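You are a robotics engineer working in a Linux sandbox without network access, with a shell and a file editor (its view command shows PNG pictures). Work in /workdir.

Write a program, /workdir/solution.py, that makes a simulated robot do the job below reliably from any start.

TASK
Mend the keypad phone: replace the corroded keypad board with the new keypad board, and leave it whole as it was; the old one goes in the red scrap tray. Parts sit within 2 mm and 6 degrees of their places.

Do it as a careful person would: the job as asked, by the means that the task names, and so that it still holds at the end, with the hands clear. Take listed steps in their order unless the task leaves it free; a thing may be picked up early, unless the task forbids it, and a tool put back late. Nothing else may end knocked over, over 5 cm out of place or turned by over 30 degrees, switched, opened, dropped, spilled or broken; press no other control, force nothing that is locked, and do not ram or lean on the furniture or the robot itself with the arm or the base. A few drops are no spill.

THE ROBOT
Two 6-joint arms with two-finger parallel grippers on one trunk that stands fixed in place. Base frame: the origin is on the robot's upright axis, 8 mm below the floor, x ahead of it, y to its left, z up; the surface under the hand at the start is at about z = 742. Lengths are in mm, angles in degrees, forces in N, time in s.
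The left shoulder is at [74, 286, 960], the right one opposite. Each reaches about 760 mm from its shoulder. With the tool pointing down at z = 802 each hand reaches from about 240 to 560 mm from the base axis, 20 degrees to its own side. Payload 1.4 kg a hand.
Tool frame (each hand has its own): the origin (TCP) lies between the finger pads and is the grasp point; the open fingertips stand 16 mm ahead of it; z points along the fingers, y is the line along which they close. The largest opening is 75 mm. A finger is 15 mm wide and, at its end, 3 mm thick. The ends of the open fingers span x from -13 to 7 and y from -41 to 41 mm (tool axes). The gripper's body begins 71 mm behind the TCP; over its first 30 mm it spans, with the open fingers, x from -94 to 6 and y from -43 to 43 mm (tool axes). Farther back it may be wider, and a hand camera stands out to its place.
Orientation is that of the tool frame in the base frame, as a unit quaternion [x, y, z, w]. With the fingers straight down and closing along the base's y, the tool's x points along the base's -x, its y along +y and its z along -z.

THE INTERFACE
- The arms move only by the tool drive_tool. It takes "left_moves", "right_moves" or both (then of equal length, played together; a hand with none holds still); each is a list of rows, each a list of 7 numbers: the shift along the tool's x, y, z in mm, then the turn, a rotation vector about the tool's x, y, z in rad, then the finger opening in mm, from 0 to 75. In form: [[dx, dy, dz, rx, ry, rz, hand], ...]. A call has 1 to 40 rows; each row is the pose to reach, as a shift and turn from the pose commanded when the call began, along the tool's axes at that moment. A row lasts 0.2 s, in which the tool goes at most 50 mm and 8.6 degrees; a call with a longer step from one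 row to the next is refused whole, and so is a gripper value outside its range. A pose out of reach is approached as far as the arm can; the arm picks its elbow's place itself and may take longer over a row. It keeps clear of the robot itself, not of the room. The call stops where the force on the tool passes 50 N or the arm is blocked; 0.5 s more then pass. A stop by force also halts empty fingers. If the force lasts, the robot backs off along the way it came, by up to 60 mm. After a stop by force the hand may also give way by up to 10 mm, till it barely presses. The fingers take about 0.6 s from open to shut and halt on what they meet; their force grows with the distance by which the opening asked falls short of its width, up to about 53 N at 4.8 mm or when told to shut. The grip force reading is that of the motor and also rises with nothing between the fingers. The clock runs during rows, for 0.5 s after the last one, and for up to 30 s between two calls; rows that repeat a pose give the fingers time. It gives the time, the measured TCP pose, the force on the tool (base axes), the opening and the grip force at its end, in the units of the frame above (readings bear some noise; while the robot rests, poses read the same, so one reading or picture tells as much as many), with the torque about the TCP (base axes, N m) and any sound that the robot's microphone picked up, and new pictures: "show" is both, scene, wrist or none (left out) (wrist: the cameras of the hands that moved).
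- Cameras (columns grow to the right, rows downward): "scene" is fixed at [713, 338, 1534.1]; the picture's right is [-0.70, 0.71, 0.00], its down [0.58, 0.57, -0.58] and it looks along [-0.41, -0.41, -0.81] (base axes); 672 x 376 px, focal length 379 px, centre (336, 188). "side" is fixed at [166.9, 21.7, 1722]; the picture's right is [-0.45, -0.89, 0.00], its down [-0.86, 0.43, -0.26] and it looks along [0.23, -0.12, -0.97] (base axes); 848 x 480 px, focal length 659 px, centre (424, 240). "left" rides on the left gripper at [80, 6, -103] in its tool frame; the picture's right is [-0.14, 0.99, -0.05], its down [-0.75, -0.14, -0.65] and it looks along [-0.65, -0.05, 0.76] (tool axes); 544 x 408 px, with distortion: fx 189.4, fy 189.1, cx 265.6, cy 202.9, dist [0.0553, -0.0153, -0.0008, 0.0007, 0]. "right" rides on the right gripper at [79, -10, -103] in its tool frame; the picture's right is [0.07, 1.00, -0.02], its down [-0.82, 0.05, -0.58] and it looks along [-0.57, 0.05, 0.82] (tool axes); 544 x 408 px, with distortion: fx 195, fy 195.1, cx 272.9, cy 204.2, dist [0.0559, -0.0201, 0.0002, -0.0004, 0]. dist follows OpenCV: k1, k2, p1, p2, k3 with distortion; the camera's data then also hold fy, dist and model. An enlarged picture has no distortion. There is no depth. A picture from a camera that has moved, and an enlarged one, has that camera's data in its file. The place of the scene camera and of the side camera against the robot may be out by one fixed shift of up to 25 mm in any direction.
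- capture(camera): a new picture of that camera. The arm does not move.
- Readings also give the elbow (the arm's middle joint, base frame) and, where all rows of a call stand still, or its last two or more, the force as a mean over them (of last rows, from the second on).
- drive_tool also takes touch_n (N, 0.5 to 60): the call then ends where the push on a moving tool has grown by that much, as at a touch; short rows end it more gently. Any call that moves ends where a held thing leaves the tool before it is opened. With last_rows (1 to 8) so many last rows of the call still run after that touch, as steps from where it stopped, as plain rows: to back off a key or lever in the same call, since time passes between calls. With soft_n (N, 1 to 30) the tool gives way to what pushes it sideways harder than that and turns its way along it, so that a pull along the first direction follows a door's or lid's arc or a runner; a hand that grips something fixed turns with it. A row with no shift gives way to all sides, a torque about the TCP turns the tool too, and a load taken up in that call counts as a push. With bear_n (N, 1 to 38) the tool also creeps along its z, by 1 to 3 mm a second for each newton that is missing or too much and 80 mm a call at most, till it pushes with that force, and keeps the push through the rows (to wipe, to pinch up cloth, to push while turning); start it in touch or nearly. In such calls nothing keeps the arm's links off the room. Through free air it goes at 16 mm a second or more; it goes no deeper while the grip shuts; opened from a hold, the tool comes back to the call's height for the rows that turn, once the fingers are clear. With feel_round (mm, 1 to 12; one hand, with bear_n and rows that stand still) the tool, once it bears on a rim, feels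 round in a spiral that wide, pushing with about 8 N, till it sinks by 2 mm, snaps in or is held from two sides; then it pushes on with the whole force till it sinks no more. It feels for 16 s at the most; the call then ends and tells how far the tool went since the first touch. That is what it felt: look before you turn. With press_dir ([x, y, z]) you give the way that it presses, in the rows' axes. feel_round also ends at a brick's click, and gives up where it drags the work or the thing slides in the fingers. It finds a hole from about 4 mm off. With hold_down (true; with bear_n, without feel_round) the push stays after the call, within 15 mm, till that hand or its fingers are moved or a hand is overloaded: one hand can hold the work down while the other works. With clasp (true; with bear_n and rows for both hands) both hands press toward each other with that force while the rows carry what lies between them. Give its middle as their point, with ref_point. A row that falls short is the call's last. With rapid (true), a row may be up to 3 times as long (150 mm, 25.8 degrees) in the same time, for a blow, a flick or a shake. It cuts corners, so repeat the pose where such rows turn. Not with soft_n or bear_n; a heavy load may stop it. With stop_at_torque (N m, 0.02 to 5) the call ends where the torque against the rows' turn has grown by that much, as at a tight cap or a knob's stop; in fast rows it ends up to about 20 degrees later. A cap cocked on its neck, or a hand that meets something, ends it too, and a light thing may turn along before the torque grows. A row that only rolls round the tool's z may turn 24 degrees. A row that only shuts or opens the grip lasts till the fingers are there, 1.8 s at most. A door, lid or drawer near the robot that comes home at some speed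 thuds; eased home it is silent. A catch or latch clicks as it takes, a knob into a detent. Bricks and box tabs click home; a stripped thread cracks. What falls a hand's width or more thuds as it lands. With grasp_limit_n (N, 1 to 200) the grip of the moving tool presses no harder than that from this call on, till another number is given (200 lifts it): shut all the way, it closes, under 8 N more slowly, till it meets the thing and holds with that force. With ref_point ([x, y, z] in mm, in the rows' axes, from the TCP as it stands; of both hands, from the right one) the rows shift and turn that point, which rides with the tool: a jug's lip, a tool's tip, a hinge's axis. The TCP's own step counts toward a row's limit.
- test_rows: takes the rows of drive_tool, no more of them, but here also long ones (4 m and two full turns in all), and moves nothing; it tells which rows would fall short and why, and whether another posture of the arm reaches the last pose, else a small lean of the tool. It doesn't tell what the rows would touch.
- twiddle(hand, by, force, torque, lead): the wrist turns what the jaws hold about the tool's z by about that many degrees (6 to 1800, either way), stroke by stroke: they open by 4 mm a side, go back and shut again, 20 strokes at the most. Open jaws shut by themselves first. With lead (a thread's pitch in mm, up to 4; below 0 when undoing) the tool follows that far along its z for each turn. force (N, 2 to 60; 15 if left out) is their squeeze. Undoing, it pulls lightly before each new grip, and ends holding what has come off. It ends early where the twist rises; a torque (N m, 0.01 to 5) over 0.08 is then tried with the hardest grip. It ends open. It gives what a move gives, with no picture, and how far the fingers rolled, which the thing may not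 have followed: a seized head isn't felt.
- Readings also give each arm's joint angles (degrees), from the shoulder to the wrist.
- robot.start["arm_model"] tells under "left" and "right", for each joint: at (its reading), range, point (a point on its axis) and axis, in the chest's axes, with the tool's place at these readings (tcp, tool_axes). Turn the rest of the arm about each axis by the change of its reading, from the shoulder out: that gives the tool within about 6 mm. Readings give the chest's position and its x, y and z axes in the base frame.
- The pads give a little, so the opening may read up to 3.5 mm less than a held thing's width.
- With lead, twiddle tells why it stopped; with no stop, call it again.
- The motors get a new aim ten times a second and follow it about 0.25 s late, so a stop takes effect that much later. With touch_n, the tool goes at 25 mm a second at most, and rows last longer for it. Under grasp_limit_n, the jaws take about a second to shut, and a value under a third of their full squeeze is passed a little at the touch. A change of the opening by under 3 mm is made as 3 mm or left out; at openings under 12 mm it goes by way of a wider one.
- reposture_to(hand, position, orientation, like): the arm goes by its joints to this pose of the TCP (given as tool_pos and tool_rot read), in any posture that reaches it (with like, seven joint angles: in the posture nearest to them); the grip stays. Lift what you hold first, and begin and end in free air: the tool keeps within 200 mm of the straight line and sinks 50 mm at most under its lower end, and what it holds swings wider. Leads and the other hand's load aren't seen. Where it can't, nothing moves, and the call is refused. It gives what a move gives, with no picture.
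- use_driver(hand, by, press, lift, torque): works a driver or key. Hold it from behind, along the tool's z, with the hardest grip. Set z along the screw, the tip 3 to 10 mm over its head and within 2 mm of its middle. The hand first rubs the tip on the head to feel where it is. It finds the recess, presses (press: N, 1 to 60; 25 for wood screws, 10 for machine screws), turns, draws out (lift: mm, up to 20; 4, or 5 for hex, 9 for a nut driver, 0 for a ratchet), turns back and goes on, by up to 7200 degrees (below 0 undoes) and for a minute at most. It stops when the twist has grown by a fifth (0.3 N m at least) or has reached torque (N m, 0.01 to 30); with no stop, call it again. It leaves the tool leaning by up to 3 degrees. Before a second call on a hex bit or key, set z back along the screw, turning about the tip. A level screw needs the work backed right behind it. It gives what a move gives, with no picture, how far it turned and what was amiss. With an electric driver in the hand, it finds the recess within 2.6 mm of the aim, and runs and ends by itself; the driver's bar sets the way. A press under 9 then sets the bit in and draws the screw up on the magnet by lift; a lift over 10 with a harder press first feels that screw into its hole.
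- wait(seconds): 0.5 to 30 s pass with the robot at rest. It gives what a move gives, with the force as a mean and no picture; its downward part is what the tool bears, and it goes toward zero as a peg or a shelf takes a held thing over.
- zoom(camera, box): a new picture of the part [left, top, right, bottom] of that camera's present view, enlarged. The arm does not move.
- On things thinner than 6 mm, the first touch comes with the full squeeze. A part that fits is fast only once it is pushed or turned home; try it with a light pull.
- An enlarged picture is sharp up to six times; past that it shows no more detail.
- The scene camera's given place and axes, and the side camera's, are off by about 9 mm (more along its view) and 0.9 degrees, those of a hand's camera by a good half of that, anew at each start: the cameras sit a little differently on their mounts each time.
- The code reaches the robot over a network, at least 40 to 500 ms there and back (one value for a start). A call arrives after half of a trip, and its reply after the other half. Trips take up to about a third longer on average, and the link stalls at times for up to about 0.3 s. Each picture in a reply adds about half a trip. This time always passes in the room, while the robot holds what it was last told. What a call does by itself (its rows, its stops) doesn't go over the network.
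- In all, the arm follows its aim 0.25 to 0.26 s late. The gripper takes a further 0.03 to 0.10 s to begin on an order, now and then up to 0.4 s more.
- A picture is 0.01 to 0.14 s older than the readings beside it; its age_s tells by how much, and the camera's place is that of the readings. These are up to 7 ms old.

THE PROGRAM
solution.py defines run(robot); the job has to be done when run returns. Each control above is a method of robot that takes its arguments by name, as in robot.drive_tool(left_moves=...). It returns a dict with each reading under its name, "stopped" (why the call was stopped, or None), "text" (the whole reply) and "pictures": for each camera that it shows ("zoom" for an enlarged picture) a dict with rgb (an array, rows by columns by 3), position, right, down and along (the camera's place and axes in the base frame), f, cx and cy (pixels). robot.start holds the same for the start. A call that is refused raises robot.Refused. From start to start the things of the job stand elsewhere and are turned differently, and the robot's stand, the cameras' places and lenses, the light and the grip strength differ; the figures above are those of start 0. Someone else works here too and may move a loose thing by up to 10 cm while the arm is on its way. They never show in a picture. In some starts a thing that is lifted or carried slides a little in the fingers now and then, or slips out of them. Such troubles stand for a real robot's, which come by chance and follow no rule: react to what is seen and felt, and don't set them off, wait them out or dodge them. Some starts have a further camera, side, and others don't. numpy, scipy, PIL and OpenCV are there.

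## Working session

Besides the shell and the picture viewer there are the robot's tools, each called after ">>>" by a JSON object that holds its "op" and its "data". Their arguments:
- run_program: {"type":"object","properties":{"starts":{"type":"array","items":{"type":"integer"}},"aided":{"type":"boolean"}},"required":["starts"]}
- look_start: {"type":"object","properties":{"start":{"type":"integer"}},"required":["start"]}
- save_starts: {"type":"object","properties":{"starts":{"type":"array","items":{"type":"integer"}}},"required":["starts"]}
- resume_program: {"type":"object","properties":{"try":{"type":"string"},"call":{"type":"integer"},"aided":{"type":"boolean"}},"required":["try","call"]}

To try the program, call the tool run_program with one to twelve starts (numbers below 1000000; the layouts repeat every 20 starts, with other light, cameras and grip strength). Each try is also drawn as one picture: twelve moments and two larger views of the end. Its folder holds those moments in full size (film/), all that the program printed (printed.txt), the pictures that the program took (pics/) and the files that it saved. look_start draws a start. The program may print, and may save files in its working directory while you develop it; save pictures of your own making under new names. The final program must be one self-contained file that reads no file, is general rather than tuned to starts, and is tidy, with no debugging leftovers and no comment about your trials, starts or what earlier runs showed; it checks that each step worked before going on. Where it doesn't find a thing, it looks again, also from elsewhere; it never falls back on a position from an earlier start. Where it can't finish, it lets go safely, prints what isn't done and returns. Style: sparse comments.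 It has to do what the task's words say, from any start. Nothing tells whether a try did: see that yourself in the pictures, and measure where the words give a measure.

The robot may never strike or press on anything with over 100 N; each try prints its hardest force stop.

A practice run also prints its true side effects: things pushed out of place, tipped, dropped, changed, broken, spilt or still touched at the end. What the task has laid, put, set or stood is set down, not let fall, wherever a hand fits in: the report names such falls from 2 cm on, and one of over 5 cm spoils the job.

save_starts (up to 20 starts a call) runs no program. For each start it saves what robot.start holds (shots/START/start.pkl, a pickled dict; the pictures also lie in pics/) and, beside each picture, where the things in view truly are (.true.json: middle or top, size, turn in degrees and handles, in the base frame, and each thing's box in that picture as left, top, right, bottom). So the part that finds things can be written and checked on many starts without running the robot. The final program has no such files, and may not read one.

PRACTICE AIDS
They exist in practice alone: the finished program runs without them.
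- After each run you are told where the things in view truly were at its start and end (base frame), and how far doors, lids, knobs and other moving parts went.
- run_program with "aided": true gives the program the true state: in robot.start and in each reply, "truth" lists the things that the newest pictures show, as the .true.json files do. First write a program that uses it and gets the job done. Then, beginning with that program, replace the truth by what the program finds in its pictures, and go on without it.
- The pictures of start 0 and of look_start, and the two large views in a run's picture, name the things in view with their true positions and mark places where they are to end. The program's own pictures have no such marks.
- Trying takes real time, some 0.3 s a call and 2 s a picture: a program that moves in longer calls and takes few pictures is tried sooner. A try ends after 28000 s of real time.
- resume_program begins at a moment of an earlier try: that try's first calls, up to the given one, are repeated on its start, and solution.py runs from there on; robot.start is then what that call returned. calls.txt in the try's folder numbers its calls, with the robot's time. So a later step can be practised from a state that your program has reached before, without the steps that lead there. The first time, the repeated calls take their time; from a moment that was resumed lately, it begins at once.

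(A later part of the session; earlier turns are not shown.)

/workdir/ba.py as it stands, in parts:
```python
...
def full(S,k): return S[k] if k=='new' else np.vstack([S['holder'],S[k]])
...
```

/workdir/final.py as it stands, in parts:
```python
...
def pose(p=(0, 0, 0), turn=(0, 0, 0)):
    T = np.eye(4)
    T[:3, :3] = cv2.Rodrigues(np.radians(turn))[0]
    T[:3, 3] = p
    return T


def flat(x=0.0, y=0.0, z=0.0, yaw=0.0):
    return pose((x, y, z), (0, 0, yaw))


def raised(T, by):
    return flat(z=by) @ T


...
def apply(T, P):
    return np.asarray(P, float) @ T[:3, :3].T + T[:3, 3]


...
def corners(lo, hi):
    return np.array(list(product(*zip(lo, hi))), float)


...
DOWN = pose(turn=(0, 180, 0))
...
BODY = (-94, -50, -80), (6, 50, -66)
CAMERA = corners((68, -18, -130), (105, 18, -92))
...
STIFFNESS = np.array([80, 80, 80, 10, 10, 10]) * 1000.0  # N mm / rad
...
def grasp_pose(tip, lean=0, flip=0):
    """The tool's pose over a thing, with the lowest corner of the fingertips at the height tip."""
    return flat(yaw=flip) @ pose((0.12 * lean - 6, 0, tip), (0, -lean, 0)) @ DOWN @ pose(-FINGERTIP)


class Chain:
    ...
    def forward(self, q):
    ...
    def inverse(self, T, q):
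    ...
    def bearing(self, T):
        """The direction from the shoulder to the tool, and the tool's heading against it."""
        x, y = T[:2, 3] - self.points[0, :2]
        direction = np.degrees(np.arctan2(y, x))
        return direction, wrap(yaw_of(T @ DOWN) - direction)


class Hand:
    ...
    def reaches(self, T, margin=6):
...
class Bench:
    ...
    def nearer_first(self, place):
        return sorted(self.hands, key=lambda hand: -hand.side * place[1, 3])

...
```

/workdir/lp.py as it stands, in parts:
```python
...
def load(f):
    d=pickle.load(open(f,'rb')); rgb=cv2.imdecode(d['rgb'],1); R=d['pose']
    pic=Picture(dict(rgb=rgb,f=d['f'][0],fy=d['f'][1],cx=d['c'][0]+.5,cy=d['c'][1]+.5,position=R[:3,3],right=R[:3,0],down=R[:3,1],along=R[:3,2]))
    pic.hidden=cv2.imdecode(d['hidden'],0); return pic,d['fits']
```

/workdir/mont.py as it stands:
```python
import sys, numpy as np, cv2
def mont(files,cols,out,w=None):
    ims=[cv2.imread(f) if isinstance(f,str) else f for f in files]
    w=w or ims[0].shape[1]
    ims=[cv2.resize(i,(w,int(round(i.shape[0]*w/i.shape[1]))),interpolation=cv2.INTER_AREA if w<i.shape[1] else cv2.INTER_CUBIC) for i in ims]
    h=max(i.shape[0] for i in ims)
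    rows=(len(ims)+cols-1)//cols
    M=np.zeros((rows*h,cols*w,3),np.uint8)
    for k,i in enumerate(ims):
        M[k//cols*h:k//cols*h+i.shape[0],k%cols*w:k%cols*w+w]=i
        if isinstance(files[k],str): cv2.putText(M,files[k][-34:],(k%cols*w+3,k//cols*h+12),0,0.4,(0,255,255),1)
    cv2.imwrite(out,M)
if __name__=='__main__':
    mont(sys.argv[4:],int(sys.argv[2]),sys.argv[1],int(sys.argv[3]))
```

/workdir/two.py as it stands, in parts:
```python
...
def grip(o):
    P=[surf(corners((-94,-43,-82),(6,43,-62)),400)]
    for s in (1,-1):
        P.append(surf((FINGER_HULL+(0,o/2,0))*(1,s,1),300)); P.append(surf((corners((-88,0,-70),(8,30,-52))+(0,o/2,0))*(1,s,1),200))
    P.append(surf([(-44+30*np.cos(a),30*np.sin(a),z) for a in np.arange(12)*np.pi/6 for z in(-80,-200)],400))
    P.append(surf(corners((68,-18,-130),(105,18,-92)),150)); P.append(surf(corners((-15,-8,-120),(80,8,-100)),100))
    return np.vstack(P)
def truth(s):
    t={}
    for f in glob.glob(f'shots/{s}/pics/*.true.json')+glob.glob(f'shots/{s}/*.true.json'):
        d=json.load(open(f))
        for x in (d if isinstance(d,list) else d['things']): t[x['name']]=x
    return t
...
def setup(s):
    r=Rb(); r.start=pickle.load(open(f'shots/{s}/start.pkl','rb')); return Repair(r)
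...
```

```bash
cd /workdir && cat > t1.py <<'E'
from two import *
np.set_printoptions(precision=0,suppress=True,linewidth=200)
R=setup(33); L,B=R.hands
A,w,out=pickle.load(open('runs/033_start33/out.pkl','rb'))
GA=grip(w);GB=grip(0); tr=cKDTree(apply(A,GA))
def info(T):
    P=apply(T,GB); d,i=tr.query(P); pl=np.maximum(P[:,0]-166,P[:,2]-853); k=d.argmin()
    q=np.degrees(B.chain.inverse(T,np.radians([43,30,155,-50,81,99])))
    return 'hand',int(d.min()),GB[k],GA[i[k]],'plat',int(pl.min()),GB[pl.argmin()],q
T=pose([271.9,-5,780.1]); T[:3,:3]=Rotation.from_quat([0.406,0.828,0.382,0.057]).as_matrix(); print(*info(T)); print((T*100)[:3,:3])
for az,sl,ro,ps,k,why in sorted(out,key=lambda o:o[5]):
    if k==1 and 'meet' not in why: continue
    if k is None and info(ps[-1])[1]>8: continue
    try: print(int(az),int(sl),int(ro),k,why[-10:],*info(ps[(k or 40)-1]))
    except Trouble: pass
E
python3 t1.py
```

```text
hand 15 [-66.  43. -62.] [  8. -60. -59.] plat 0 [ 85. -18. -93.] [ 44.  30. 156. -50.  82.  99.]
[[-66.  63.  40.]
 [ 72.  38.  59.]
 [ 22.  68. -70.]]
80 43 87 None  hand 0 [-27.  17. -80.] [  55.   -8. -100.] plat 1 [105. -18. -92.] [ 46.  26. 136. -23.  73.  69.]
95 53 125 None  hand 0 [-94.  43. -78.] [-55. -30. -60.] plat 40 [ 89. -18. -95.] [ 36.  36. 135. -32.  52.  90.]
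76 44 117 None  hand 0 [-87.  43. -62.] [-19. -30. -53.] plat 18 [ 89. -18. -95.] [ 45.  32. 142. -37.  75. 101.]
88 42 133 None  hand 0 [-82.  10. -52.] [  9. -36. -16.] plat 31 [ 85. -18. -93.] [ 43.  33. 138. -28.  67. 105.]
81 40 136 None  hand 0 [  68.    6. -100.] [ 105.   18. -113.] plat 34 [105. -18. -92.] [ 44.  35. 139. -32.  72. 114.]
86 49 114 None  hand 0 [-75. -23. -52.] [ -7. -41.  -4.] plat 20 [ 105.  -18. -105.] [ 38.  37. 136. -36.  61.  86.]
85 56 136 None  hand 0 [-77.  28. -70.] [  4. -50. -31.] plat 34 [ 78. -16. -92.] [ 42.  41. 146. -58.  62. 115.]
71 41 129 None  hand 0 [-47.  30. -70.] [  9. -29. -54.] plat 41 [ 105.  -18. -105.] [ 45.  33. 141. -35.  78. 116.]
78 35 124 None  hand 0 [-93.  11. -62.] [  8. -48. -52.] plat 37 [ 68. -18. -92.] [ 48.  25. 137. -16.  77. 106.]
77 51 129 None  hand 0 [-75.  30. -68.] [ -3. -48. -27.] plat 25 [103. -18. -92.] [ 43.  41. 145. -54.  71. 113.]
65 47 111 None  hand 0 [-70.  15. -80.] [  6. -54. -70.] plat 24 [ 99. -18. -92.] [ 46.  30. 144. -42.  82. 104.]
89 55 137 None  hand 0 [-53.  43. -71.] [-26. -30. -55.] plat 50 [104. -18. -92.] [ 36.  40. 139. -44.  55. 108.]
66 61 110 None  hand 0 [-50.  41. -62.] [  8. -30. -70.] plat 7 [105. -18. -92.] [ 45.  43. 149. -73.  79. 105.]
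84 48 112 None  hand 0 [-54.  -5. -82.] [  9. -47. -33.] plat 17 [ 105.  -18. -119.] [ 39.  39. 137. -39.  64.  88.]
76 40 129 None  hand 0 [-88.  30. -55.] [-12. -41. -55.] plat 48 [ 69. -18. -93.] [ 45.  25. 140. -24.  75. 112.]
88 44 128 None  hand 1 [-68.  43. -82.] [-13. -29. -62.] plat 29 [ 89. -18. -95.] [ 42.  35. 137. -30.  64.  99.]
83 43 127 None  hand 1 [-67.   1. -52.] [  9. -33.  -9.] plat 27 [105. -18. -95.] [ 42.  37. 138. -33.  68. 102.]
66 37 111 None  hand 0 [-88.   8. -70.] [  9. -51. -55.] plat 20 [ 99. -18. -92.] [ 49.  28. 138. -23.  85. 105.]
77 38 136 None  hand 0 [-63.  26. -52.] [  3. -29. -52.] plat 55 [ 85. -18. -93.] [ 45.  27. 138. -21.  76. 118.]
90 50 129 None  hand 0 [-80.   0. -52.] [-22. -36.   0.] plat 43 [ 105.  -18. -105.] [ 36.  41. 134. -36.  57.  97.]
93 58 115 None  hand 0 [-47.  29. -83.] [  6. -30. -62.] plat 9 [104. -18. -92.] [ 37.  42. 138. -49.  51.  86.]
69 46 97 None  hand 0 [-64.  -1. -55.] [  8. -29. -51.] plat 3 [105. -18. -92.] [ 45.  30. 141. -37.  79.  87.]
91 57 123 None  hand 0 [-57.  22. -70.] [-20. -31. -52.] plat 34 [105. -18. -95.] [ 35.  40. 137. -44.  52.  93.]
97 56 138 None  hand 1 [-48.  43. -82.] [-21. -30. -70.] plat 55 [ 89. -18. -95.] [ 35.  39. 136. -37.  48. 102.]
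91 58 133 None  hand 0 [-77.  42. -62.] [-33. -29. -18.] plat 34 [ 105.  -18. -105.] [ 36.  47. 139. -54.  53. 106.]
74 41 127 None  hand 1 [-88.  20. -53.] [  9. -47. -33.] plat 32 [ 72. -18. -92.] [ 48.  29. 143. -33.  79. 115.]
74 55 126 None  hand 0 [-82.  32. -62.] [  9. -50. -34.] plat 19 [ 73. -18. -97.] [ 46.  40. 150. -64.  75. 116.]
67 53 123 None  hand 0 [-84.  22. -52.] [  4. -50. -31.] plat 25 [ 85. -18. -93.] [ 47.  36. 149. -59.  81. 116.]
73 48 100 None  hand 1 [  4.  43. -62.] [ 69.  18. -98.] plat 4 [ 85. -18. -93.] [ 46.  30. 144. -42.  76.  88.]
83 40 138 None  hand 0 [-57.  25. -82.] [  3. -43. -62.] plat 49 [ 99. -18. -92.] [ 42.  31. 137. -25.  70. 113.]
91 49 111 None  hand 0 [ -73.    5. -103.] [ -7. -55. -49.] plat 5 [105. -18. -95.] [ 40.  39. 135. -35.  59.  80.]
74 48 136 18  shoulder) hand 20 [ 74.  18. -93.] [ 105.  -18. -130.] plat 32 [  6. -43. -82.] [ 41.  30. 159. -54.  72. 119.]
75 52 131 38  shoulder) hand 1 [-77.  42. -62.] [  4. -50. -31.] plat 22 [ 85. -18. -93.] [ 46.  41. 150. -61.  74. 119.]
61 43 132 2  shoulder) hand 15 [105.  12. -92.] [ 105.  -18. -130.] plat 33 [ -47.  -29. -180.] [ 36.  25. 162. -50.  79. 120.]
55 50 113 31  shoulder) hand 1 [  7.  29. -70.] [  93.  -18. -102.] plat 19 [ -38.  -28. -149.] [ 55.  27. 157. -54.  96. 119.]
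62 40 121 28  shoulder) hand 3 [  7.  30. -69.] [ 68. -18. -92.] plat 24 [ 68. -18. -92.] [ 50.  24. 151. -36.  87. 119.]
78 54 135 30  shoulder) hand 6 [-66.  43. -62.] [  8. -60. -52.] plat 31 [ 68. -18. -92.] [ 42.  37. 154. -63.  68. 119.]
72 57 135 13  shoulder) hand 30 [-31.  13. -11.] [  9. -50. -33.] plat 26 [ -29.  -26. -200.] [ 35.  42. 162. -78.  66. 119.]
76 49 134 30  shoulder) hand 5 [-66.  43. -62.] [  8. -60. -52.] plat 30 [ 68. -18. -92.] [ 44.  33. 153. -53.  73. 119.]
63 40 122 33  shoulder) hand 1 [  6.  43. -82.] [  57.   -7. -100.] plat 25 [ 89. -18. -95.] [ 50.  28. 147. -36.  87. 119.]
49 42 116 2  shoulder) hand 29 [ 74.  18. -93.] [ 105.  -18. -130.] plat 21 [  6. -43. -82.] [ 47.  13. 165. -40.  95. 122.]
89 35 132 35  other arm hand 0 [-87.   1. -52.] [  8. -51. -36.] plat 42 [ 68. -18. -92.] [ 43.  26. 134. -10.  69. 100.]
82 46 92 37  other arm hand 0 [-72.  -7. -90.] [-14. -52. -70.] plat 4 [ 105.  -18. -105.] [ 40.  31. 136. -29.  66.  68.]
93 41 119 34  other arm hand 0 [-65.   1. -49.] [  9. -30. -44.] plat 33 [ 72. -18. -92.] [ 40.  28. 134. -15.  62.  83.]
97 39 138 27  other arm hand 0 [-52.   0. -63.] [ -3. -60. -53.] plat 61 [ 89. -18. -95.] [ 34.  30. 131.  -6.  59.  91.]
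95 36 130 29  other arm hand 0 [-62.  27. -55.] [-11. -32. -62.] plat 49 [ 78. -16. -92.] [ 38.  27. 132.  -5.  64.  88.]
92 42 92 23  other arm hand 0 [-88. -15. -59.] [-40. -57. -53.] plat 10 [105. -18. -95.] [ 35.  27. 133. -12.  60.  53.]
76 35 127 36  other arm hand 0 [-62.  25. -52.] [-11. -30. -52.] plat 46 [105. -18. -92.] [ 42.  28. 135. -15.  76. 107.]
95 38 89 20  other arm hand 0 [-57. -14. -40.] [  9. -42. -55.] plat 12 [105. -18. -92.] [ 38.  23. 133.  -5.  62.  48.]
99 60 108 36  other arm hand 0 [-25. -20. -70.] [  9. -47. -42.] plat 36 [ 105.  -18. -130.] [ 31.  40. 130. -33.  42.  69.]
94 52 87 31  other arm hand 0 [-37. -20. -82.] [  4. -60. -52.] plat 16 [ 105.  -18. -130.] [ 35.  34. 134. -27.  52.  51.]
96 40 113 29  other arm hand 0 [-77.  28. -70.] [-16. -29. -52.] plat 8 [ 99. -18. -92.] [ 38.  33. 133. -16.  60.  72.]
95 39 117 29  other arm hand 0 [-90.  43. -74.] [-56. -29. -55.] plat 25 [105. -18. -95.] [ 36.  35. 129. -12.  60.  74.]
84 37 104 29  other arm hand 0 [-88.   0. -70.] [-24. -57. -55.] plat 13 [ 99. -18. -92.] [ 40.  28. 134. -14.  69.  74.]
90 46 110 35  other arm hand 0 [-88.  30. -70.] [-49. -30. -66.] plat 22 [105. -18. -92.] [ 36.  33. 133. -23.  59.  77.]
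99 42 130 33  other arm hand 1 [-43.  22. -80.] [  8. -34. -69.] plat 37 [ 85. -18. -93.] [ 38.  33. 132. -14.  57.  87.]
67 40 89 1 bot's body hand 25 [-45.  18. -26.] [  8. -60. -52.] plat -12 [105. -18. -92.] [ 34.  21. 155. -34.  75.  72.]
79 62 109 1 bot's body hand 23 [-13.   7.  10.] [  9. -43.  -9.] plat -3 [ 105.  -18. -105.] [ 21.  45. 156. -73.  47.  81.]
96 64 85 1 bot's body hand 6 [-31.  13. -11.] [  8. -60. -52.] plat 11 [ 105.    7. -128.] [ 19.  33. 144. -35.  34.  39.]
73 62 88 1 bot's body hand 29 [-16.   8.   7.] [  9. -40.  -0.] plat -31 [ 105.  -18. -130.] [ 25.  50. 159. -85.  56.  68.]
58 61 97 1 bot's body hand 54 [-16.   8.   7.] [  9. -43.  -9.] plat -35 [ 99. -18. -92.] [  40.   58.  169. -109.   82.   93.]
67 59 119 1 bot's body hand 27 [-7.  4. 18.] [  9. -40.  -0.] plat 5 [103. -18. -92.] [ 27.  51. 163. -89.  63. 102.]
45 45 89 1 bot's body hand 37 [-13.   7.  10.] [  9. -43.  -9.] plat -20 [105. -18. -94.] [ 45.  24. 164. -54.  96.  95.]
83 63 91 1 bot's body hand 26 [-16.   8.   7.] [  9. -40.  -0.] plat -14 [ 105.  -18. -130.] [ 21.  47. 152. -69.  44.  61.]
78 63 88 1 bot's body hand 27 [-37.  15. -18.] [  8. -60. -52.] plat -28 [ 105.  -18. -105.] [ 24.  40. 161. -76.  51.  65.]
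54 46 88 1 bot's body hand 34 [-16.   8.   7.] [  9. -43.  -9.] plat -22 [ 105.  -18. -105.] [ 39.  29. 163. -58.  85.  84.]
79 49 93 1 bot's body hand 24 [-31.  13. -11.] [  9. -50. -33.] plat -12 [105. -18. -95.] [ 27.  29. 154. -43.  58.  62.]
68 61 89 1 bot's body hand 27 [-31.  13. -11.] [  8. -60. -52.] plat -25 [105. -18. -94.] [ 28.  38. 165. -81.  63.  74.]
67 51 91 1 bot's body hand 40 [-37.  15. -18.] [  9. -50. -33.] plat -31 [105. -18. -95.] [ 33.  36. 162. -66.  70.  74.]
85 60 92 1 bot's body hand 17 [-37.  15. -18.] [  8. -60. -52.] plat -9 [ 105.  -18. -105.] [ 22.  33. 153. -52.  44.  57.]
52 56 100 3 bot's body hand 49 [-16.   8.   7.] [  9. -50. -33.] plat -4 [ 68. -18. -92.] [ 46.  37. 172. -85.  93. 102.]
90 52 111 1 bot's body hand 36 [-38.  43. -62.] [  8. -60. -59.] plat -9 [103. -18. -92.] [ 24.  37. 151. -43.  48.  68.]
45 52 95 1 bot's body hand 29 [-7.  4. 18.] [  9. -40.  -0.] plat -16 [ 105.  -18. -105.] [ 43.  40. 166. -78.  95.  99.]
54 57 89 1 bot's body hand 43 [-16.   8.   7.] [  9. -44. -16.] plat -35 [105. -18. -92.] [ 40.  43. 169. -90.  85.  87.]
56 63 90 1 bot's body hand 58 [-16.   8.   7.] [  9. -44. -16.] plat -47 [103. -18. -92.] [  43.   60.  170. -113.   86.   88.]
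```

```bash
cd /workdir; nproc; grep -h "^  holder" runs/02[69]_*/printed.txt | awk 'NR%4==0' | cut -c1-140 | head -20; cat > two7.py <<'E'
from two import *
from multiprocessing import Pool
GA=grip(58); GB=grip(0)
def thumb(az,lean,roll,side=1): return flat(-28,0,25,-az*side)@pose(turn=(0,-lean,0))@flat(yaw=roll*side)@DOWN@pose((0,0,-16))
def job(k):
    dx,la=k; C=[]
    A=flat(dx,0,6.55)@grasp_pose(4,la); tr=cKDTree(np.vstack([apply(raised(A,z),GA) for z in (0,10)]))
    for az,lean,roll in product(range(44,111,6),range(32,65,4),range(86,165,7)):
        P=apply(thumb(az,lean,roll),GB); c=min(tr.query(P,distance_upper_bound=30)[0].min(),30,P[GB[:,2]<-50,2].min()+8)
        if c>6: C.append((int(c),dx,la,az,lean,roll))
    return C
KS=[(41,-12),(41,-6),(41,0),(41,10),(41,20)]
with Pool(2) as p: C=sum(p.map(job,KS),[])
print(len(C))
OUT=np.vstack([CAMERA,corners(*BODY)])
def plat(T):
    P=apply(T,OUT); return np.maximum(P[:,0]-166,P[:,2]-853).min()
def lay(s):
    M=np.full((len(C),2),-99)
    R=setup(s); t={**truth(s+20),**truth(s)}['orange front cover']; H=flat(*t['centre'][:2],742,t['yaw']+90); good=[]
    for w,(A,B) in enumerate((R.nearer_first(H),R.nearer_first(H)[::-1])):
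        ok={(dx,la):all(A.reaches(H@flat(dx,0,6.5)@grasp_pose(z,la)) for z in (4,35)) for dx,la in KS}
        for i,c in enumerate(C):
            if ok[c[1:3]]:
                P=H@thumb(*c[3:],B.side); m=plat(P)
                if m>-10 and B.reaches(P,6):
                    d,h=B.chain.bearing(P); q=B.chain.inverse(P,np.radians([d,25,100,55,90,-h])); give=B.chain.forward(q)[1][2]/STIFFNESS
                    m=min(plat(B.chain.forward(q-f*give)[0]) for f in (0,7,14)); qq=np.degrees(q-14*give)
                    lim=min((qq-B.chain.limits[:,0]).min(),(B.chain.limits[:,1]-qq).min())
                    if lim<3: continue
                    M[i,w]=min(m,99); good.append((min(c[0],m),c[0],m,w)+c[2:])
    print(s,t['centre'][:2],round(t['yaw']+90),[tuple(map(int,g[1:])) for g in sorted(good,reverse=True)[:3]])
    return M
with Pool(2) as p: M=np.stack(p.map(lay,range(20)),1)
pickle.dump((C,M),open('CM.pkl','wb'))
S=np.minimum(np.array([c[0] for c in C])[:,None],M.max(2)); best=np.full(20,-20)
for _ in range(7):
    i=np.argmax(np.minimum(np.maximum(S,best),20).sum(1)); best=np.maximum(best,S[i]); print(C[i],best)
E
time python3 two7.py
```

```text
2
  holder (409.0,-87.8,746.8 y-8.5 t0.0) [-2.8  0.8  0.3  0.7  0.5 -2.3] [ 1.4  0.4 -0.2 -4.7 -1.1  1.9]
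  holder (397.9,13.4,744.1 y0.3 t0.0) [-1.1 -0.1  0.7 -1.   0.2  0.1] [ 0.8  0.7 -1.3 -1.4  0.7  0.7]
  holder (375.1,-21.8,736.8 y-5.3 t0.0) [-0.2  0.4 -0.1 -0.   1.4  1.1] [ 0.5  0.1  0.1 -0.9  1.3  1.6]
  holder (282.4,-76.6,745.0 y-5.3 t0.0) [-1.4  1.5  0.4  2.  -1.2  2.6] [-1.6  0.9  1.7  0.4 -0.5 -1.8]
  holder (485.4,-67.8,732.1 y10.3 t0.0) [ 0.2  0.5 -0.3 -2.   1.3  0.7] [ 0.2  0.5 -0.6 -1.3  1.2 -0.4]
  holder (331.6,-50.9,748.7 y-6.4 t0.0) [ 1.2  0.7 -1.  -3.3  1.1  0.5] [-1.4  0.4 -0.2 -1.1  1.8  1.2]
  holder (342.6,-43.6,740.4 y-0.1 t0.0) [-0.6  0.8  0.2  0.3 -0.3 -0.5] [ 0.2  0.4  0.5 -0.3  1.9  1.7]
  holder (401.9,97.3,733.5 y6.1 t0.0) [-2.3  0.5  1.3  1.3 -0.3  0.5] [ 1.1  1.  -0.1 -1.1 -0.4  1.2]
  holder (348.1,-195.1,738.8 y-11.4 t0.0) [-1.5  1.   0.3  0.1 -2.5 -2.6] [ 0.  -0.   0.5 -0.9  1.1  1.3]
  holder (375.4,-8.0,737.5 y-1.0 t0.0) [-1.2  0.3  0.6  1.2  2.4  0.2] [ 0.8  0.6 -0.1 -2.3 -1.7 -2. ]
  holder (348.3,-46.6,737.4 y-14.1 t0.0) [-0.1  0.8 -0.8 -0.7  1.9  2.9] [-1.   0.5 -0.2 -1.3 -1.7 -2.6]
  holder (426.5,66.9,738.4 y0.3 t0.0) [-2.8  0.5  1.3  1.1 -1.   0.9] [ 0.8  1.4 -0.4 -1.8 -1.5 -0.6]
  holder (360.2,144.5,748.8 y11.9 t0.0) [ 0.1 -0.2  0.8 -0.9  0.4  4.4] [-0.8  1.   0.1  2.5  1.7 -0.8]
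  holder (313.0,26.5,743.9 y-7.7 t0.0) [-3.5  0.2  1.   0.  -1.2 -2.2] [ 1.1  0.5 -0.6 -4.2 -1.6  3.4]
  holder (415.7,109.1,744.2 y7.9 t0.0) [-1.1 -0.2  1.5  0.3 -0.6 -4.5] [ 0.8  1.2 -0.5 -0.3  1.4  2.5]
  holder (362.8,-80.5,740.9 y8.2 t0.0) [-0.1  0.6 -0.5 -1.8 -0.6 -1.8] [-1.   0.1  0.4 -1.4  0.   1.5]
1335
0 [398.0, -104.0] -11 [(30, 33, 0, -12, 56, 52, 100), (29, 88, 0, -12, 62, 40, 135), (29, 35, 0, -12, 62, 60, 93)]
1 [393.0, 7.0] -1 [(23, 30, 0, 0, 62, 52, 107), (22, 24, 0, 0, 56, 52, 107), (21, 51, 0, 0, 62, 48, 121)]
2 [345.0, -42.0] -1 [(25, 26, 0, -12, 74, 44, 128), (24, 37, 0, -12, 74, 40, 135), (24, 24, 0, -12, 68, 40, 128)]
9 [343.0, -46.0] -14 [(30, 34, 0, -12, 56, 40, 135), (29, 37, 0, -12, 62, 40, 135), (26, 41, 0, -12, 68, 40, 135)]
10 [431.0, 55.0] -1 [(24, 37, 0, 10, 56, 64, 93), (21, 53, 0, 10, 62, 60, 100), (21, 45, 0, 10, 62, 64, 93)]
11 [365.0, 149.0] 13 [(28, 42, 0, -12, 68, 44, 121), (27, 35, 0, -12, 62, 44, 121), (27, 34, 0, -12, 68, 48, 114)]
15 [358.0, -77.0] 9 [(21, 22, 0, -12, 68, 40, 121), (19, 21, 1, 10, 62, 52, 114), (19, 21, 0, -12, 74, 44, 121)]
16 [310.0, -16.0] 5 [(20, 19, 1, -12, 74, 40, 142), (19, 24, 1, -12, 86, 44, 142), (19, 22, 1, -12, 80, 44, 142)]
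17 [348.0, 61.0] 12 [(29, 40, 0, -12, 62, 40, 135), (26, 44, 0, -12, 68, 40, 135), (28, 25, 0, -12, 68, 44, 121)]
3 [410.0, 87.0] 5 [(27, 42, 0, -6, 62, 56, 100), (27, 34, 0, -6, 56, 56, 100), (27, 28, 0, -6, 56, 56, 93)]
4 [292.0, -72.0] -5 [(12, 14, 0, -12, 86, 44, 149), (11, 17, 0, -12, 92, 44, 149), (10, 10, 0, -12, 92, 48, 142)]
5 [479.0, -67.0] 11 [(19, 71, 0, 20, 56, 64, 93), (18, 68, 0, 20, 50, 64, 93), (17, 82, 0, 20, 56, 60, 100)]
6 [321.0, -43.0] -6 [(21, 21, 0, -12, 80, 44, 135), (20, 28, 0, -12, 74, 40, 142), (19, 34, 0, -12, 86, 44, 142)]
7 [349.0, -194.0] -12 [(28, 25, 0, -12, 68, 44, 121), (25, 38, 0, -12, 74, 44, 128), (25, 33, 0, -12, 68, 44, 128)]
8 [376.0, -18.0] -3 [(26, 28, 0, -6, 62, 48, 114), (25, 47, 0, -6, 56, 44, 128), (24, 50, 0, -6, 62, 44, 128)]
12 [374.0, -23.0] -6 [(26, 29, 0, -6, 62, 48, 114), (25, 46, 0, -6, 56, 44, 128), (24, 50, 0, -6, 62, 44, 128)]
13 [306.0, 14.0] -10 [(19, 24, 1, -12, 86, 44, 142), (19, 20, 1, -12, 80, 44, 142), (19, 19, 1, -12, 80, 40, 142)]
14 [422.0, 102.0] 6 [(30, 38, 0, -6, 56, 60, 93), (30, 35, 0, -6, 56, 60, 86), (30, 30, 0, -6, 50, 60, 93)]
18 [424.0, -6.0] 2 [(24, 38, 1, 10, 56, 64, 93), (24, 31, 0, 10, 56, 64, 93), (21, 54, 1, 10, 62, 60, 100)]
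19 [407.0, -67.0] -5 [(27, 40, 0, -6, 62, 56, 100), (27, 31, 0, -6, 56, 56, 100), (27, 26, 0, -6, 56, 56, 93)]
(13, 41, 10, 74, 52, 121) [ 13  13  13  13 -18 -20  -1  13  13  13  13  13  13  -6  13  13  -7  13
  13  13]
(19, 41, -6, 74, 44, 135) [ 19  13  19  19  -2 -20  17  19  19  19  13  19  19   8  19  13   9  19
  13  19]
(19, 41, 20, 56, 64, 93) [19 13 19 19 -2 19 17 19 19 19 19 19 19  8 19 13  9 19 19 19]
(19, 41, -12, 86, 44, 142) [19 13 19 19  4 19 19 19 19 19 19 19 19 19 19 13 19 19 19 19]
(20, 41, 0, 68, 48, 121) [20 20 19 20  4 19 19 20 20 20 19 20 20 19 20 13 19 20 19 20]
(12, 41, -12, 86, 44, 149) [20 20 19 20 12 19 19 20 20 20 19 20 20 19 20 13 19 20 19 20]
(21, 41, -12, 68, 40, 121) [21 20 19 20 12 19 19 21 20 21 19 21 20 19 20 21 19 21 19 20]
real	0m33.854s
user	1m5.482s
sys	0m0.129s
```

```bash
cd /workdir && for f in $(grep -l "left the tool" runs/02[5-9]_*/printed.txt); do echo == $f; grep -B4 -A6 "!!.*left the tool" $f | cut -c1-150; done; grep -h "bear.* 14" runs/026_*/printed.txt; grep -h "^> stance" runs/026_*/printed.txt
```

```text
== runs/025_start4/printed.txt
    go l (283.1,29.6,757.3 y-5.1 t0.0) err [ 0.1 -0.3 -0.3] [-0.1 -0.1 -0.1] short -0.3 F [ 0.9 -0.3 -1.3] se
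   v053 l mid frame r 4 q 0.76 [-0.5  0.2  0.2  0.1 -0.   0.2] (281.6,29.9,737.5 y-4.9 t0.4)
    go l (282.6,29.8,751.5 y-4.9 t0.0) err [ 1.8 -2.   2.8] [ 0.5 -0.4  0.1] short 3.0 F [ 0.7 -0.8  1.1] seto
   fingers 0 43.6
   !! 414 left None stopped in row 6 (left hand): the held thing left the tool; the commanded pose is now the measured one [-2.1  1.6  0.2]
Snag: the left arm stopped: stopped in row 6 (left hand): the held thing left the tool; the commanded pose is now the measured one.
> empty_hands t 414
   fingers 12.0 11.9
    go l (282.6,30.7,806.7 y-5.0 t0.4) err [-0.9 -0.1 -1.4] [-0.1 -0.  -0.1] short -1.4 F [-0.5  0.3 -0.7] se
> install mid frame t 422
> search mid frame t 422
== runs/026_start0/printed.txt
   fingers 0 42.6
    go r (300.6,-285.5,789.9 y81.3 t0.3) err [0.4 0.8 0.5] [ 0.1 -0.1  0.1] short 0.5 F [-0.5  0.2 -1.1] se e136
   v041 r new board r 4 q 0.98 [ 0.8  0.9 -0.  -0.1 -0.1 -0.4] (300.8,-284.8,774.3 y81.0 t0.1)
> put_in_phone right (409.0,-87.8,756.0 y-8.5 t0.0) t 375
   !! 378 right None stopped in row 16 (right hand): the held thing left the tool; the commanded pose is now the measured one [-2.6 -0.6 -0.3]
Snag: the right arm stopped: stopped in row 16 (right hand): the held thing left the tool; the commanded pose is now the measured one.
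> empty_hands t 378
   fingers 12.0 12.0
    go r (395.2,-119.9,808.8 y5.8 t0.7) err [-1.2 -0.8 -1.7] [0.2 0.1 0.2] short -1.6 F [ 0.8 -0.2  0.2] se e89
> install new board t 386
> search new board t 386
--
    go r (380.3,-149.9,788.9 y19.5 t5.6) err [ 0.4 -0.3  0. ] [-0.   0.1 -0. ] short 0.1 F [-0.2  0.   0.7] se e93
   v046 r new board r 4 q 0.96 [-0.1 -0.7  0.4 -0.5  0.2 -0.2] (379.4,-151.9,774.2 y19.3 t5.7)
   v046 r phone holder r 4 q 0.96 [ 0.1  0.5  0.   0.1 -0.   0. ] (409.1,-87.3,746.8 y-8.5 t0.1)
> put_in_phone right (409.0,-87.8,756.0 y-8.5 t0.0) t 410
   !! 413 right None stopped in row 11 (right hand): the held thing left the tool; the commanded pose is now the measured one [0.3 0.2 0.8]
Snag: the right arm stopped: stopped in row 11 (right hand): the held thing left the tool; the commanded pose is now the measured one.
> empty_hands t 413
   fingers 12.0 12.0
    go r (412.7,-91.5,808.8 y-8.3 t0.7) err [-1.  -1.6 -2.6] [0.3 0.4 0. ] short -2.4 F [ 0.1  1.1 -1.1] se e80
> install new board t 420
> search new board t 420
== runs/029_start23/printed.txt
    go l (407.5,-8.2,745.8 y5.4 t0.0) err [ 0.7  0.4 -2. ] [ 0.   0.  -0.1] short -2.0 F [ 1.8 -3.  -0.5] se e57
   v055 l mid frame r 4 q 0.97 [ 0.3  0.1  0.4 -0.2 -0.   0.1] (406.8,-8.2,726.2 y5.5 t0.5)
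    go l (407.8,-8.1,740.2 y5.5 t0.0) err [ 1.2 -1.6  3.6] [ 0.2 -0.5 -0.1] short 3.7 F [ 3.8 -2.5 -1.4] seto e58
   fingers 0 43.5
   !! 436 left None stopped in row 7 (left hand): the held thing left the tool; the commanded pose is now the measured one [-1.7  1.5  0.1]
Snag: the left arm stopped: stopped in row 7 (left hand): the held thing left the tool; the commanded pose is now the measured one.
> empty_hands t 436
   fingers 12.0 11.9
    go l (408.0,-7.6,795.5 y6.0 t0.7) err [-1.2 -0.6 -0.7] [-0.2 -0.   0.1] short -0.7 F [ 1.7 -1.2  0.3] se e53
> install mid frame t 443
> search mid frame t 443
== runs/029_start28/printed.txt
   fingers 0 41.4
    go r (339.6,-218.6,780.5 y88.5 t0.2) err [-0.4 -0.7 -0.3] [-0.2  0.   0.2] short -0.3 F [-2.9 -0.1  0.2] se e124
   v041 r new board r 4 q 0.99 [ 0.4  0.4 -0.   0.1 -0.1 -0.1] (339.1,-219.4,764.1 y88.5 t0.8)
> put_in_phone right (375.4,-8.0,746.4 y-1.0 t0.0) t 411
   !! 417 right None stopped in row 17 (right hand): the held thing left the tool; the commanded pose is now the measured one [ 2.1  2.6 -0.9]
Snag: the right arm stopped: stopped in row 17 (right hand): the held thing left the tool; the commanded pose is now the measured one.
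> empty_hands t 417
   fingers 12.0 12.0
    go r (372.7,-37.6,799.5 y11.1 t1.0) err [-1.6 -0.  -3.5] [ 0.4  0.4 -0.2] short -3.5 F [ 1.   0.8 -0.5] se e80
> install new board t 426
> search new board t 426
   bear left 14 [-1.4  0.9 12.6]
   bear right 14 [-1.9 -1.  14.1]
   bear left 14 [ 0.3  0.1 13.2]
   bear left 14 [-0.9 -0.3  9.7]
   bear right 16 [-0.7 -0.7 14.8]
   bear left 14 [ 0.7  0.5 12.3]
   bear left 14 [0.8 1.7 4.4]
> stance right (42.0,0.0,20.0 y0.0 t0.0) (376.5,-71.5,781.0 y27.3 t55.0)
> stance left (40.2,0.0,20.0 y0.0 t0.0) (363.4,1.8,778.2 y-35.5 t55.0)
> stance right (40.8,0.0,20.0 y0.0 t0.0) (341.7,-7.3,771.0 y30.4 t55.0)
> stance right (42.5,0.0,18.2 y0.0 t12.0) (251.9,-64.0,782.2 y47.5 t40.0)
> stance right (35.9,0.0,21.4 y0.0 t20.0) (448.3,-63.1,765.6 y49.7 t58.0)
> stance right (39.3,0.0,20.0 y0.0 t0.0) (298.5,-35.8,782.9 y29.3 t55.0)
```

```bash
cd /workdir && for r in 029_start27 026_start6; do grep -A22 "^> put_in_tray" runs/$r/printed.txt | cut -c1-150 | head -24; done; grep -B12 -A3 "^Snag: the tray" runs/029_start22/printed.txt | cut -c1-150 | head -60
```

```text
> put_in_tray left (506.2,107.4,734.3 y-21.0 t0.0) t 318
    go l (501.3,109.3,784.9 y-20.7 t29.9) err [-1.   0.7 -0.7] [ 0.   0.  -0.2] short -0.7 F [ 0.1 -0.1  0.2] se e99
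   v038 l corroded board r 4 q 0.67 [-0.2 -0.   0.3  0.1 -0.1  0.1] (505.0,108.1,769.9 y-20.8 t0.1)
   v038 l scrap tray r 4 q 0.49 [ 6.5 -1.9  0.   0.   0.   0.5] (511.6,103.3,730.8 y-20.5 t0.0)
   v038 l scrap tray r 14 q 0.96 [-1.3  4.1  0.   0.   0.   0.7] (506.5,111.7,730.8 y-20.2 t0.0)
    go l (501.8,113.6,746.6 y-20.0 t29.8) err [0.1 0.1 0.2] [ 0.1  0.  -0. ] short 0.2 F [ 0.8 -1.   1.1] seto e100
    go l (501.8,113.6,742.6 y-20.0 t29.8) err [ 2.5 -1.3  3.7] [-0.  -0.8 -0.3] short 3.8 F [-0.7  0.4  0.2] seto e100
    go l (501.8,113.6,745.4 y-20.0 t29.8) err [ 0.2 -0.8  0.8] [-0.2 -0.4  0.1] short 0.8 F [-1.   0.1  1. ] tose e100
   fingers 54.2 54.2
    go l (502.3,113.2,800.8 y-20.0 t30.2) err [-0.4  0.8 -1.4] [-0.   0.1 -0.1] short -1.4 F [ 0.3  0.5 -0.4] se e98
   v039 l corroded board r 4 q 0.94 [ 1.2  4.8 -2.   0.4  1.   0. ] (509.5,115.0,729.8 y-20.2 t0.9)
> install new board t 346
> pick new board right 0 0 t 346
    go l (250.0,400.0,920.8 y0.0 t0.0) err [ 1.  -3.2 -3.7] [ 0.7 -0.2 -0.3] short -3.8 F [ 0.4 -0.1 -0.9]  e121
    go r (312.3,-507.3,780.2 y-156.3 t0.0) err [-0.1  2.3 -0.4] [ 0.3  0.3 -0.1] short -0.4 F [-0.5  1.   0.2] se e123
   v040 r new board r 4 q 0.93 [ 0.2 -1.2  1.   0.7 -0.1  0.1] (312.6,-505.9,740.0 y-156.2 t0.6)
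    go r (311.7,-506.3,760.7 y-156.2 t0.0) err [ 0.5 -0.1 -0.6] [-0.   0.1  0. ] short -0.6 F [0.  0.9 0.5] se e124
   v041 r new board r 4 q 0.96 [-0.1 -0.3 -0.1  0.1 -0.1  0.2] (312.6,-505.5,740.0 y-156.1 t0.6)
    go r (311.6,-506.0,754.7 y-156.1 t0.0) err [-0.2  0.2 -0.8] [ 0.1  0.1 -0.1] short -0.8 F [ 0.6 -0.7 -0.8] seto e125
   fingers 0 42.5
    go r (311.2,-505.2,779.7 y-155.9 t0.2) err [ 0.6  0.8 -0.8] [ 0.1 -0.1 -0. ] short -0.8 F [0.6 0.2 0. ] se e123
   v042 r new board r 4 q 0.99 [ 0.4 -0.8 -0.  -0.3  0.   0. ] (312.4,-504.1,764.9 y-156.0 t0.3)
> put_in_phone right (348.1,-195.1,747.8 y-11.4 t0.0) t 377
> put_in_tray left (466.4,281.1,744.2 y-13.1 t0.0) t 270
    go l (468.0,280.7,796.0 y-13.4 t0.3) err [-1.  -1.  -0.8] [0.3 0.2 0.1] short -0.8 F [-2.1 -0.3 -0.6] se e78
   v031 l corroded board r 4 q 0.92 [ 0.1 -0.  -0.   0.1 -0.4  0. ] (465.5,280.0,779.3 y-13.2 t0.3)
   v031 l scrap tray r 4 q 0.97 [1.9 2.7 0.  0.  0.  0.7] (468.9,283.3,740.7 y-12.5 t0.0)
    go l (470.4,283.0,758.0 y-12.7 t0.3) err [ 0.4 -0.6  1.2] [ 0.1 -0.2  0.3] short 1.2 F [-1.7  0.  -0.7] seto e79
    go l (470.4,283.0,754.0 y-12.7 t0.3) err [ 2.  -1.1  4.2] [ 0.  -0.4  0.1] short 4.1 F [ 0.3 -0.4  2.2] seto e79
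    go l (470.4,283.0,757.1 y-12.7 t0.3) err [ 1.8 -1.   1.3] [ 0.  -0.4  0.1] short 1.2 F [ 0.6 -0.8  0.5] tose e79
   fingers 51.8 51.7
    go l (471.9,281.7,810.7 y-12.9 t0.2) err [ 0.1 -0.3 -0.4] [0.1 0.1 0.1] short -0.3 F [-0.9  0.  -0.6] se e75
   v032 l corroded board r 4 q 0.96 [-0.5  4.2 -0.   0.4  1.3  0.1] (471.1,286.6,742.5 y-12.4 t0.9)
> install new board t 300
> pick new board right 30 180 t 300
    go l (250.0,400.0,930.7 y0.0 t0.0) err [ 2.5 -0.  -2.1] [-0.4 -0.3 -0.2] short -2.2 F [ 1.8 -0.7 -0.5]  e119
    go r (480.4,-332.9,790.7 y22.1 t30.0) err [-1.3  2.2 -1.2] [-0.4 -0.1  0.2] short -1.2 F [-0.1  0.2  0. ] se e113
   v033 r new board r 4 q 0.95 [ 3.5  5.4 -1.5  0.6  0.1 -0.6] (483.2,-337.6,746.6 y-158.5 t0.8)
    go r (479.2,-339.2,789.2 y21.5 t30.0) err [-0.3  1.4 -0.9] [-0.2 -0.1 -0.1] short -0.9 F [-1.6  0.1  0.6] se e113
   v034 r new board r 4 q 0.95 [ 0.4 -0.1 -0.1  0.1 -0.1 -0. ] (482.9,-337.7,746.6 y-158.6 t1.0)
    go r (478.8,-339.3,768.6 y21.4 t30.0) err [ 0.3  0.  -0. ] [-0.1 -0.1  0. ] short -0.0 F [-0.6  0.3  0.1] se e114
   v035 r new board r 4 q 0.87 [ 0.  -0.2 -0.2  0.   0.1 -0. ] (482.8,-337.5,746.4 y-158.6 t1.0)
    go r (478.8,-339.1,762.4 y21.4 t30.0) err [ 0.5 -0.2 -0.3] [ 0.  -0.   0.2] short -0.3 F [1.2 0.9 0.8] seto e114
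   fingers 0 39.8
    go r (479.7,-338.8,791.7 y21.2 t30.2) err [-1.1 -0.1 -1.4] [-0.1  0.3  0.2] short -1.4 F [-0.7  0.6  0.3] se e113
   v036 r new board r 4 q 0.89 [ 0.1  0.1  0.3  0.1 -0.  -0.3] (481.5,-337.7,774.6 y-158.9 t1.0)
    go l (338.0,-43.4,765.3 y-0.2 t30.0) err [ 0.2  0.4 -0.7] [-0.2  0.1  0.1] short -0.7 F [ 0.4  0.9 -0.3] se e101
   fingers 0 40.8
    go l (337.9,-43.3,777.7 y-0.4 t29.9) err [-0.8 -0.2  0.3] [-0.2 -0.   0.1] short 0.3 F [-1.5  3.1 -0.6] shto e100
    go l (337.2,-43.4,782.9 y-0.5 t29.9) err [-0.4 -1.   1.3] [ 0.1 -0.  -0. ] short 1.3 F [ 0.9 -2.7  0.5] se e100
   v029 l corroded board r 4 q 0.90 [ 0.3  0.1 -0.3 -0.1 -0.1  0.2] (341.5,-44.4,768.5 y0.0 t0.1)
     in holder corroded board [-1.2 -0.8 19.2  0.  -0.1  0.1] [ 1.5 19.3]
> put_in_tray left (468.4,186.1,735.9 y-16.4 t0.0) t 251
    go l (463.9,187.4,787.7 y-16.9 t29.9) err [0.9 0.1 0.6] [-0.1 -0.1  0.1] short 0.6 F [ 1.3 -0.2 -0.4] se e116
   v030 l corroded board r 4 q 0.83 [-0.3 -0.  -3.9  0.4  2.1 -0.3] (469.0,186.2,768.7 y-16.6 t2.1)
   v030 l scrap tray r 4 q 0.50 [-4.4  2.7  0.   0.   0.   1.3] (465.0,189.9,732.4 y-15.1 t0.0)
   v030 l scrap tray r 14 q 0.50 [-4.4  2.7  0.   0.   0.   1.3] (465.0,189.9,732.4 y-15.1 t0.0)
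> spot left scrap tray t 259
Snag: the tray isn't where it was.
> empty_hands t 259
> put_on_table left (368.1,316.4,732.4 y-16.6 t0.0) t 260
    go l (363.3,317.9,769.9 y-16.6 t32.0) err [-1.6 -1.4 -1.8] [ 0.3  0.5 -0.2] short -1.8 F [ 1.4 -0.1 -2.6] se e147
--
    go l (366.3,317.5,753.7 y-16.9 t25.0) err [-2.2  0.1 -0.6] [-0.   0.3 -0. ] short -0.6 F [-1.   0.  -0.7] se e141
   v035 l corroded board r 4 q 0.93 [ 0.1 -0.7 -0.1 -0.1 -0.1 -0. ] (369.5,315.8,731.4 y-16.9 t0.9)
    go l (366.2,316.8,747.6 y-16.9 t25.0) err [1.3 0.9 1.5] [-0.1 -0.2  0.2] short 1.5 F [-1.9 -0.7  1.5] seto e141
   fingers 0 40.6
    go l (367.8,316.8,785.1 y-17.1 t25.2) err [-0.4  0.2 -1.2] [-0.1  0.1  0. ] short -1.2 F [-0.9 -0.2  0.6] se e139
   v036 l corroded board r 4 q 0.92 [-0.1  0.5 -0.4  0.   0.   0. ] (369.1,316.6,765.8 y-16.9 t1.0)
> put_in_tray left (454.3,191.4,735.9 y-15.6 t0.0) t 313
    go l (452.3,192.0,789.9 y-15.7 t26.0) err [ 0.5 -0.1  1.6] [-0.1 -0.2  0.1] short 1.6 F [ 0.1 -0.5  0.5] se e115
   v037 l corroded board r 4 q 0.90 [-0.1  0.   0.1  0.1  0.2  0. ] (454.7,191.4,773.6 y-15.6 t0.3)
   v037 l scrap tray r 4 q 0.50 [-3.9  1.   0.   0.   0.   0.5] (450.8,193.4,732.4 y-15.1 t0.0)
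   v037 l scrap tray r 14 q 0.50 [-3.9  1.   0.   0.   0.   0.5] (450.8,193.4,732.4 y-15.1 t0.0)
> spot left scrap tray t 320
Snag: the tray isn't where it was.
> empty_hands t 320
    go l (452.8,191.9,750.3 y-15.7 t26.1) err [ 3.9 -1.8  6.6] [-0.  -0.8  0. ] short 6.7 F [ 0.2 -0.1  0.9] to e116
   fingers 52.6 52.6
```

```bash
cd /workdir && grep "scrap tray" runs/029_start22/printed.txt | cut -c1-150; python3 mont.py view/a.png 2 600 runs/029_start22/v030.jpg runs/029_start22/v037.jpg runs/029_start22/v012.jpg runs/029_start27/v038.jpg; python3 -c "
from two import *
for s in range(40):
    t=truth(s).get('red scrap tray'); print(s,t and t['size'],end='; ')"
```

```text
> spot left scrap tray t 61
   v010 l scrap tray r 14 q 0.50 [-1.5  5.3 -6.   0.   0.   0.1] (338.5,-27.2,732.4 y0.1 t0.0)
   v011 l scrap tray r 14 q 0.97 [-0.5 -0.2 -6.   0.   0.  -0.2] (457.3,192.6,732.4 y-14.9 t0.0)
> search scrap tray t 211
> spot left scrap tray t 220
   v025 l scrap tray r 14 q 0.97 [-2.2 -0.2 -6.   0.   0.   0. ] (468.4,186.1,732.4 y-16.4 t0.0)
   v030 l scrap tray r 4 q 0.50 [-4.4  2.7  0.   0.   0.   1.3] (465.0,189.9,732.4 y-15.1 t0.0)
   v030 l scrap tray r 14 q 0.50 [-4.4  2.7  0.   0.   0.   1.3] (465.0,189.9,732.4 y-15.1 t0.0)
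> spot left scrap tray t 259
> search scrap tray t 287
> spot left scrap tray t 291
   v033 l scrap tray r 14 q 0.87 [-2.4 -0.1 -6.   0.   0.   0.1] (454.3,191.4,732.4 y-15.6 t0.0)
   v037 l scrap tray r 4 q 0.50 [-3.9  1.   0.   0.   0.   0.5] (450.8,193.4,732.4 y-15.1 t0.0)
   v037 l scrap tray r 14 q 0.50 [-3.9  1.   0.   0.   0.   0.5] (450.8,193.4,732.4 y-15.1 t0.0)
> spot left scrap tray t 320
> search scrap tray t 331
> spot left scrap tray t 336
   v039 l scrap tray r 14 q 0.50 [-1.9  5.5 -6.   0.   0.  -0.1] (338.1,-22.0,732.4 y-0.1 t0.0)
   v040 l scrap tray r 14 q 0.95 [-2.2  0.1 -6.   0.   0.   0. ] (454.7,193.7,732.4 y-15.2 t0.0)
The phone is mended and the corroded board is in the scrap tray.
0 [98.0, 157.0, 25.0]; 1 [98.0, 155.0, 25.0]; 2 [93.0, 150.0, 24.0]; 3 [93.0, 156.0, 25.0]; 4 [93.0, 149.0, 23.0]; 5 [98.0, 151.0, 24.0]; 6 [96.0, 149.0, 24.0]; 7 [95.0, 149.0, 25.0]; 8 [100.0, 160.0, 24.0]; 9 [96.0, 159.0, 24.0]; 10 [97.0, 157.0, 25.0]; 11 [97.0, 153.0, 25.0]; 12 [95.0, 152.0, 24.0]; 13 [93.0, 160.0, 24.0]; 14 None; 15 [97.0, 158.0, 23.0]; 16 [94.0, 153.0, 24.0]; 17 [95.0, 153.0, 25.0]; 18 [95.0, 149.0, 23.0]; 19 [95.0, 154.0, 24.0]; 20 [98.0, 157.0, 25.0]; 21 [98.0, 155.0, 25.0]; 22 [93.0, 150.0, 24.0]; 23 [93.0, 156.0, 25.0]; 24 [93.0, 149.0, 23.0]; 25 [98.0, 151.0, 24.0]; 26 [96.0, 149.0, 24.0]; 27 [95.0, 149.0, 25.0]; 28 [100.0, 160.0, 24.0]; 29 [96.0, 159.0, 24.0]; 30 [97.0, 157.0, 25.0]; 31 [97.0, 153.0, 25.0]; 32 [95.0, 152.0, 24.0]; 33 [93.0, 160.0, 24.0]; 34 [92.0, 151.0, 24.0]; 35 [97.0, 158.0, 23.0]; 36 [94.0, 153.0, 24.0]; 37 [95.0, 153.0, 25.0]; 38 [95.0, 149.0, 23.0]; 39 [95.0, 154.0, 24.0]; 
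```

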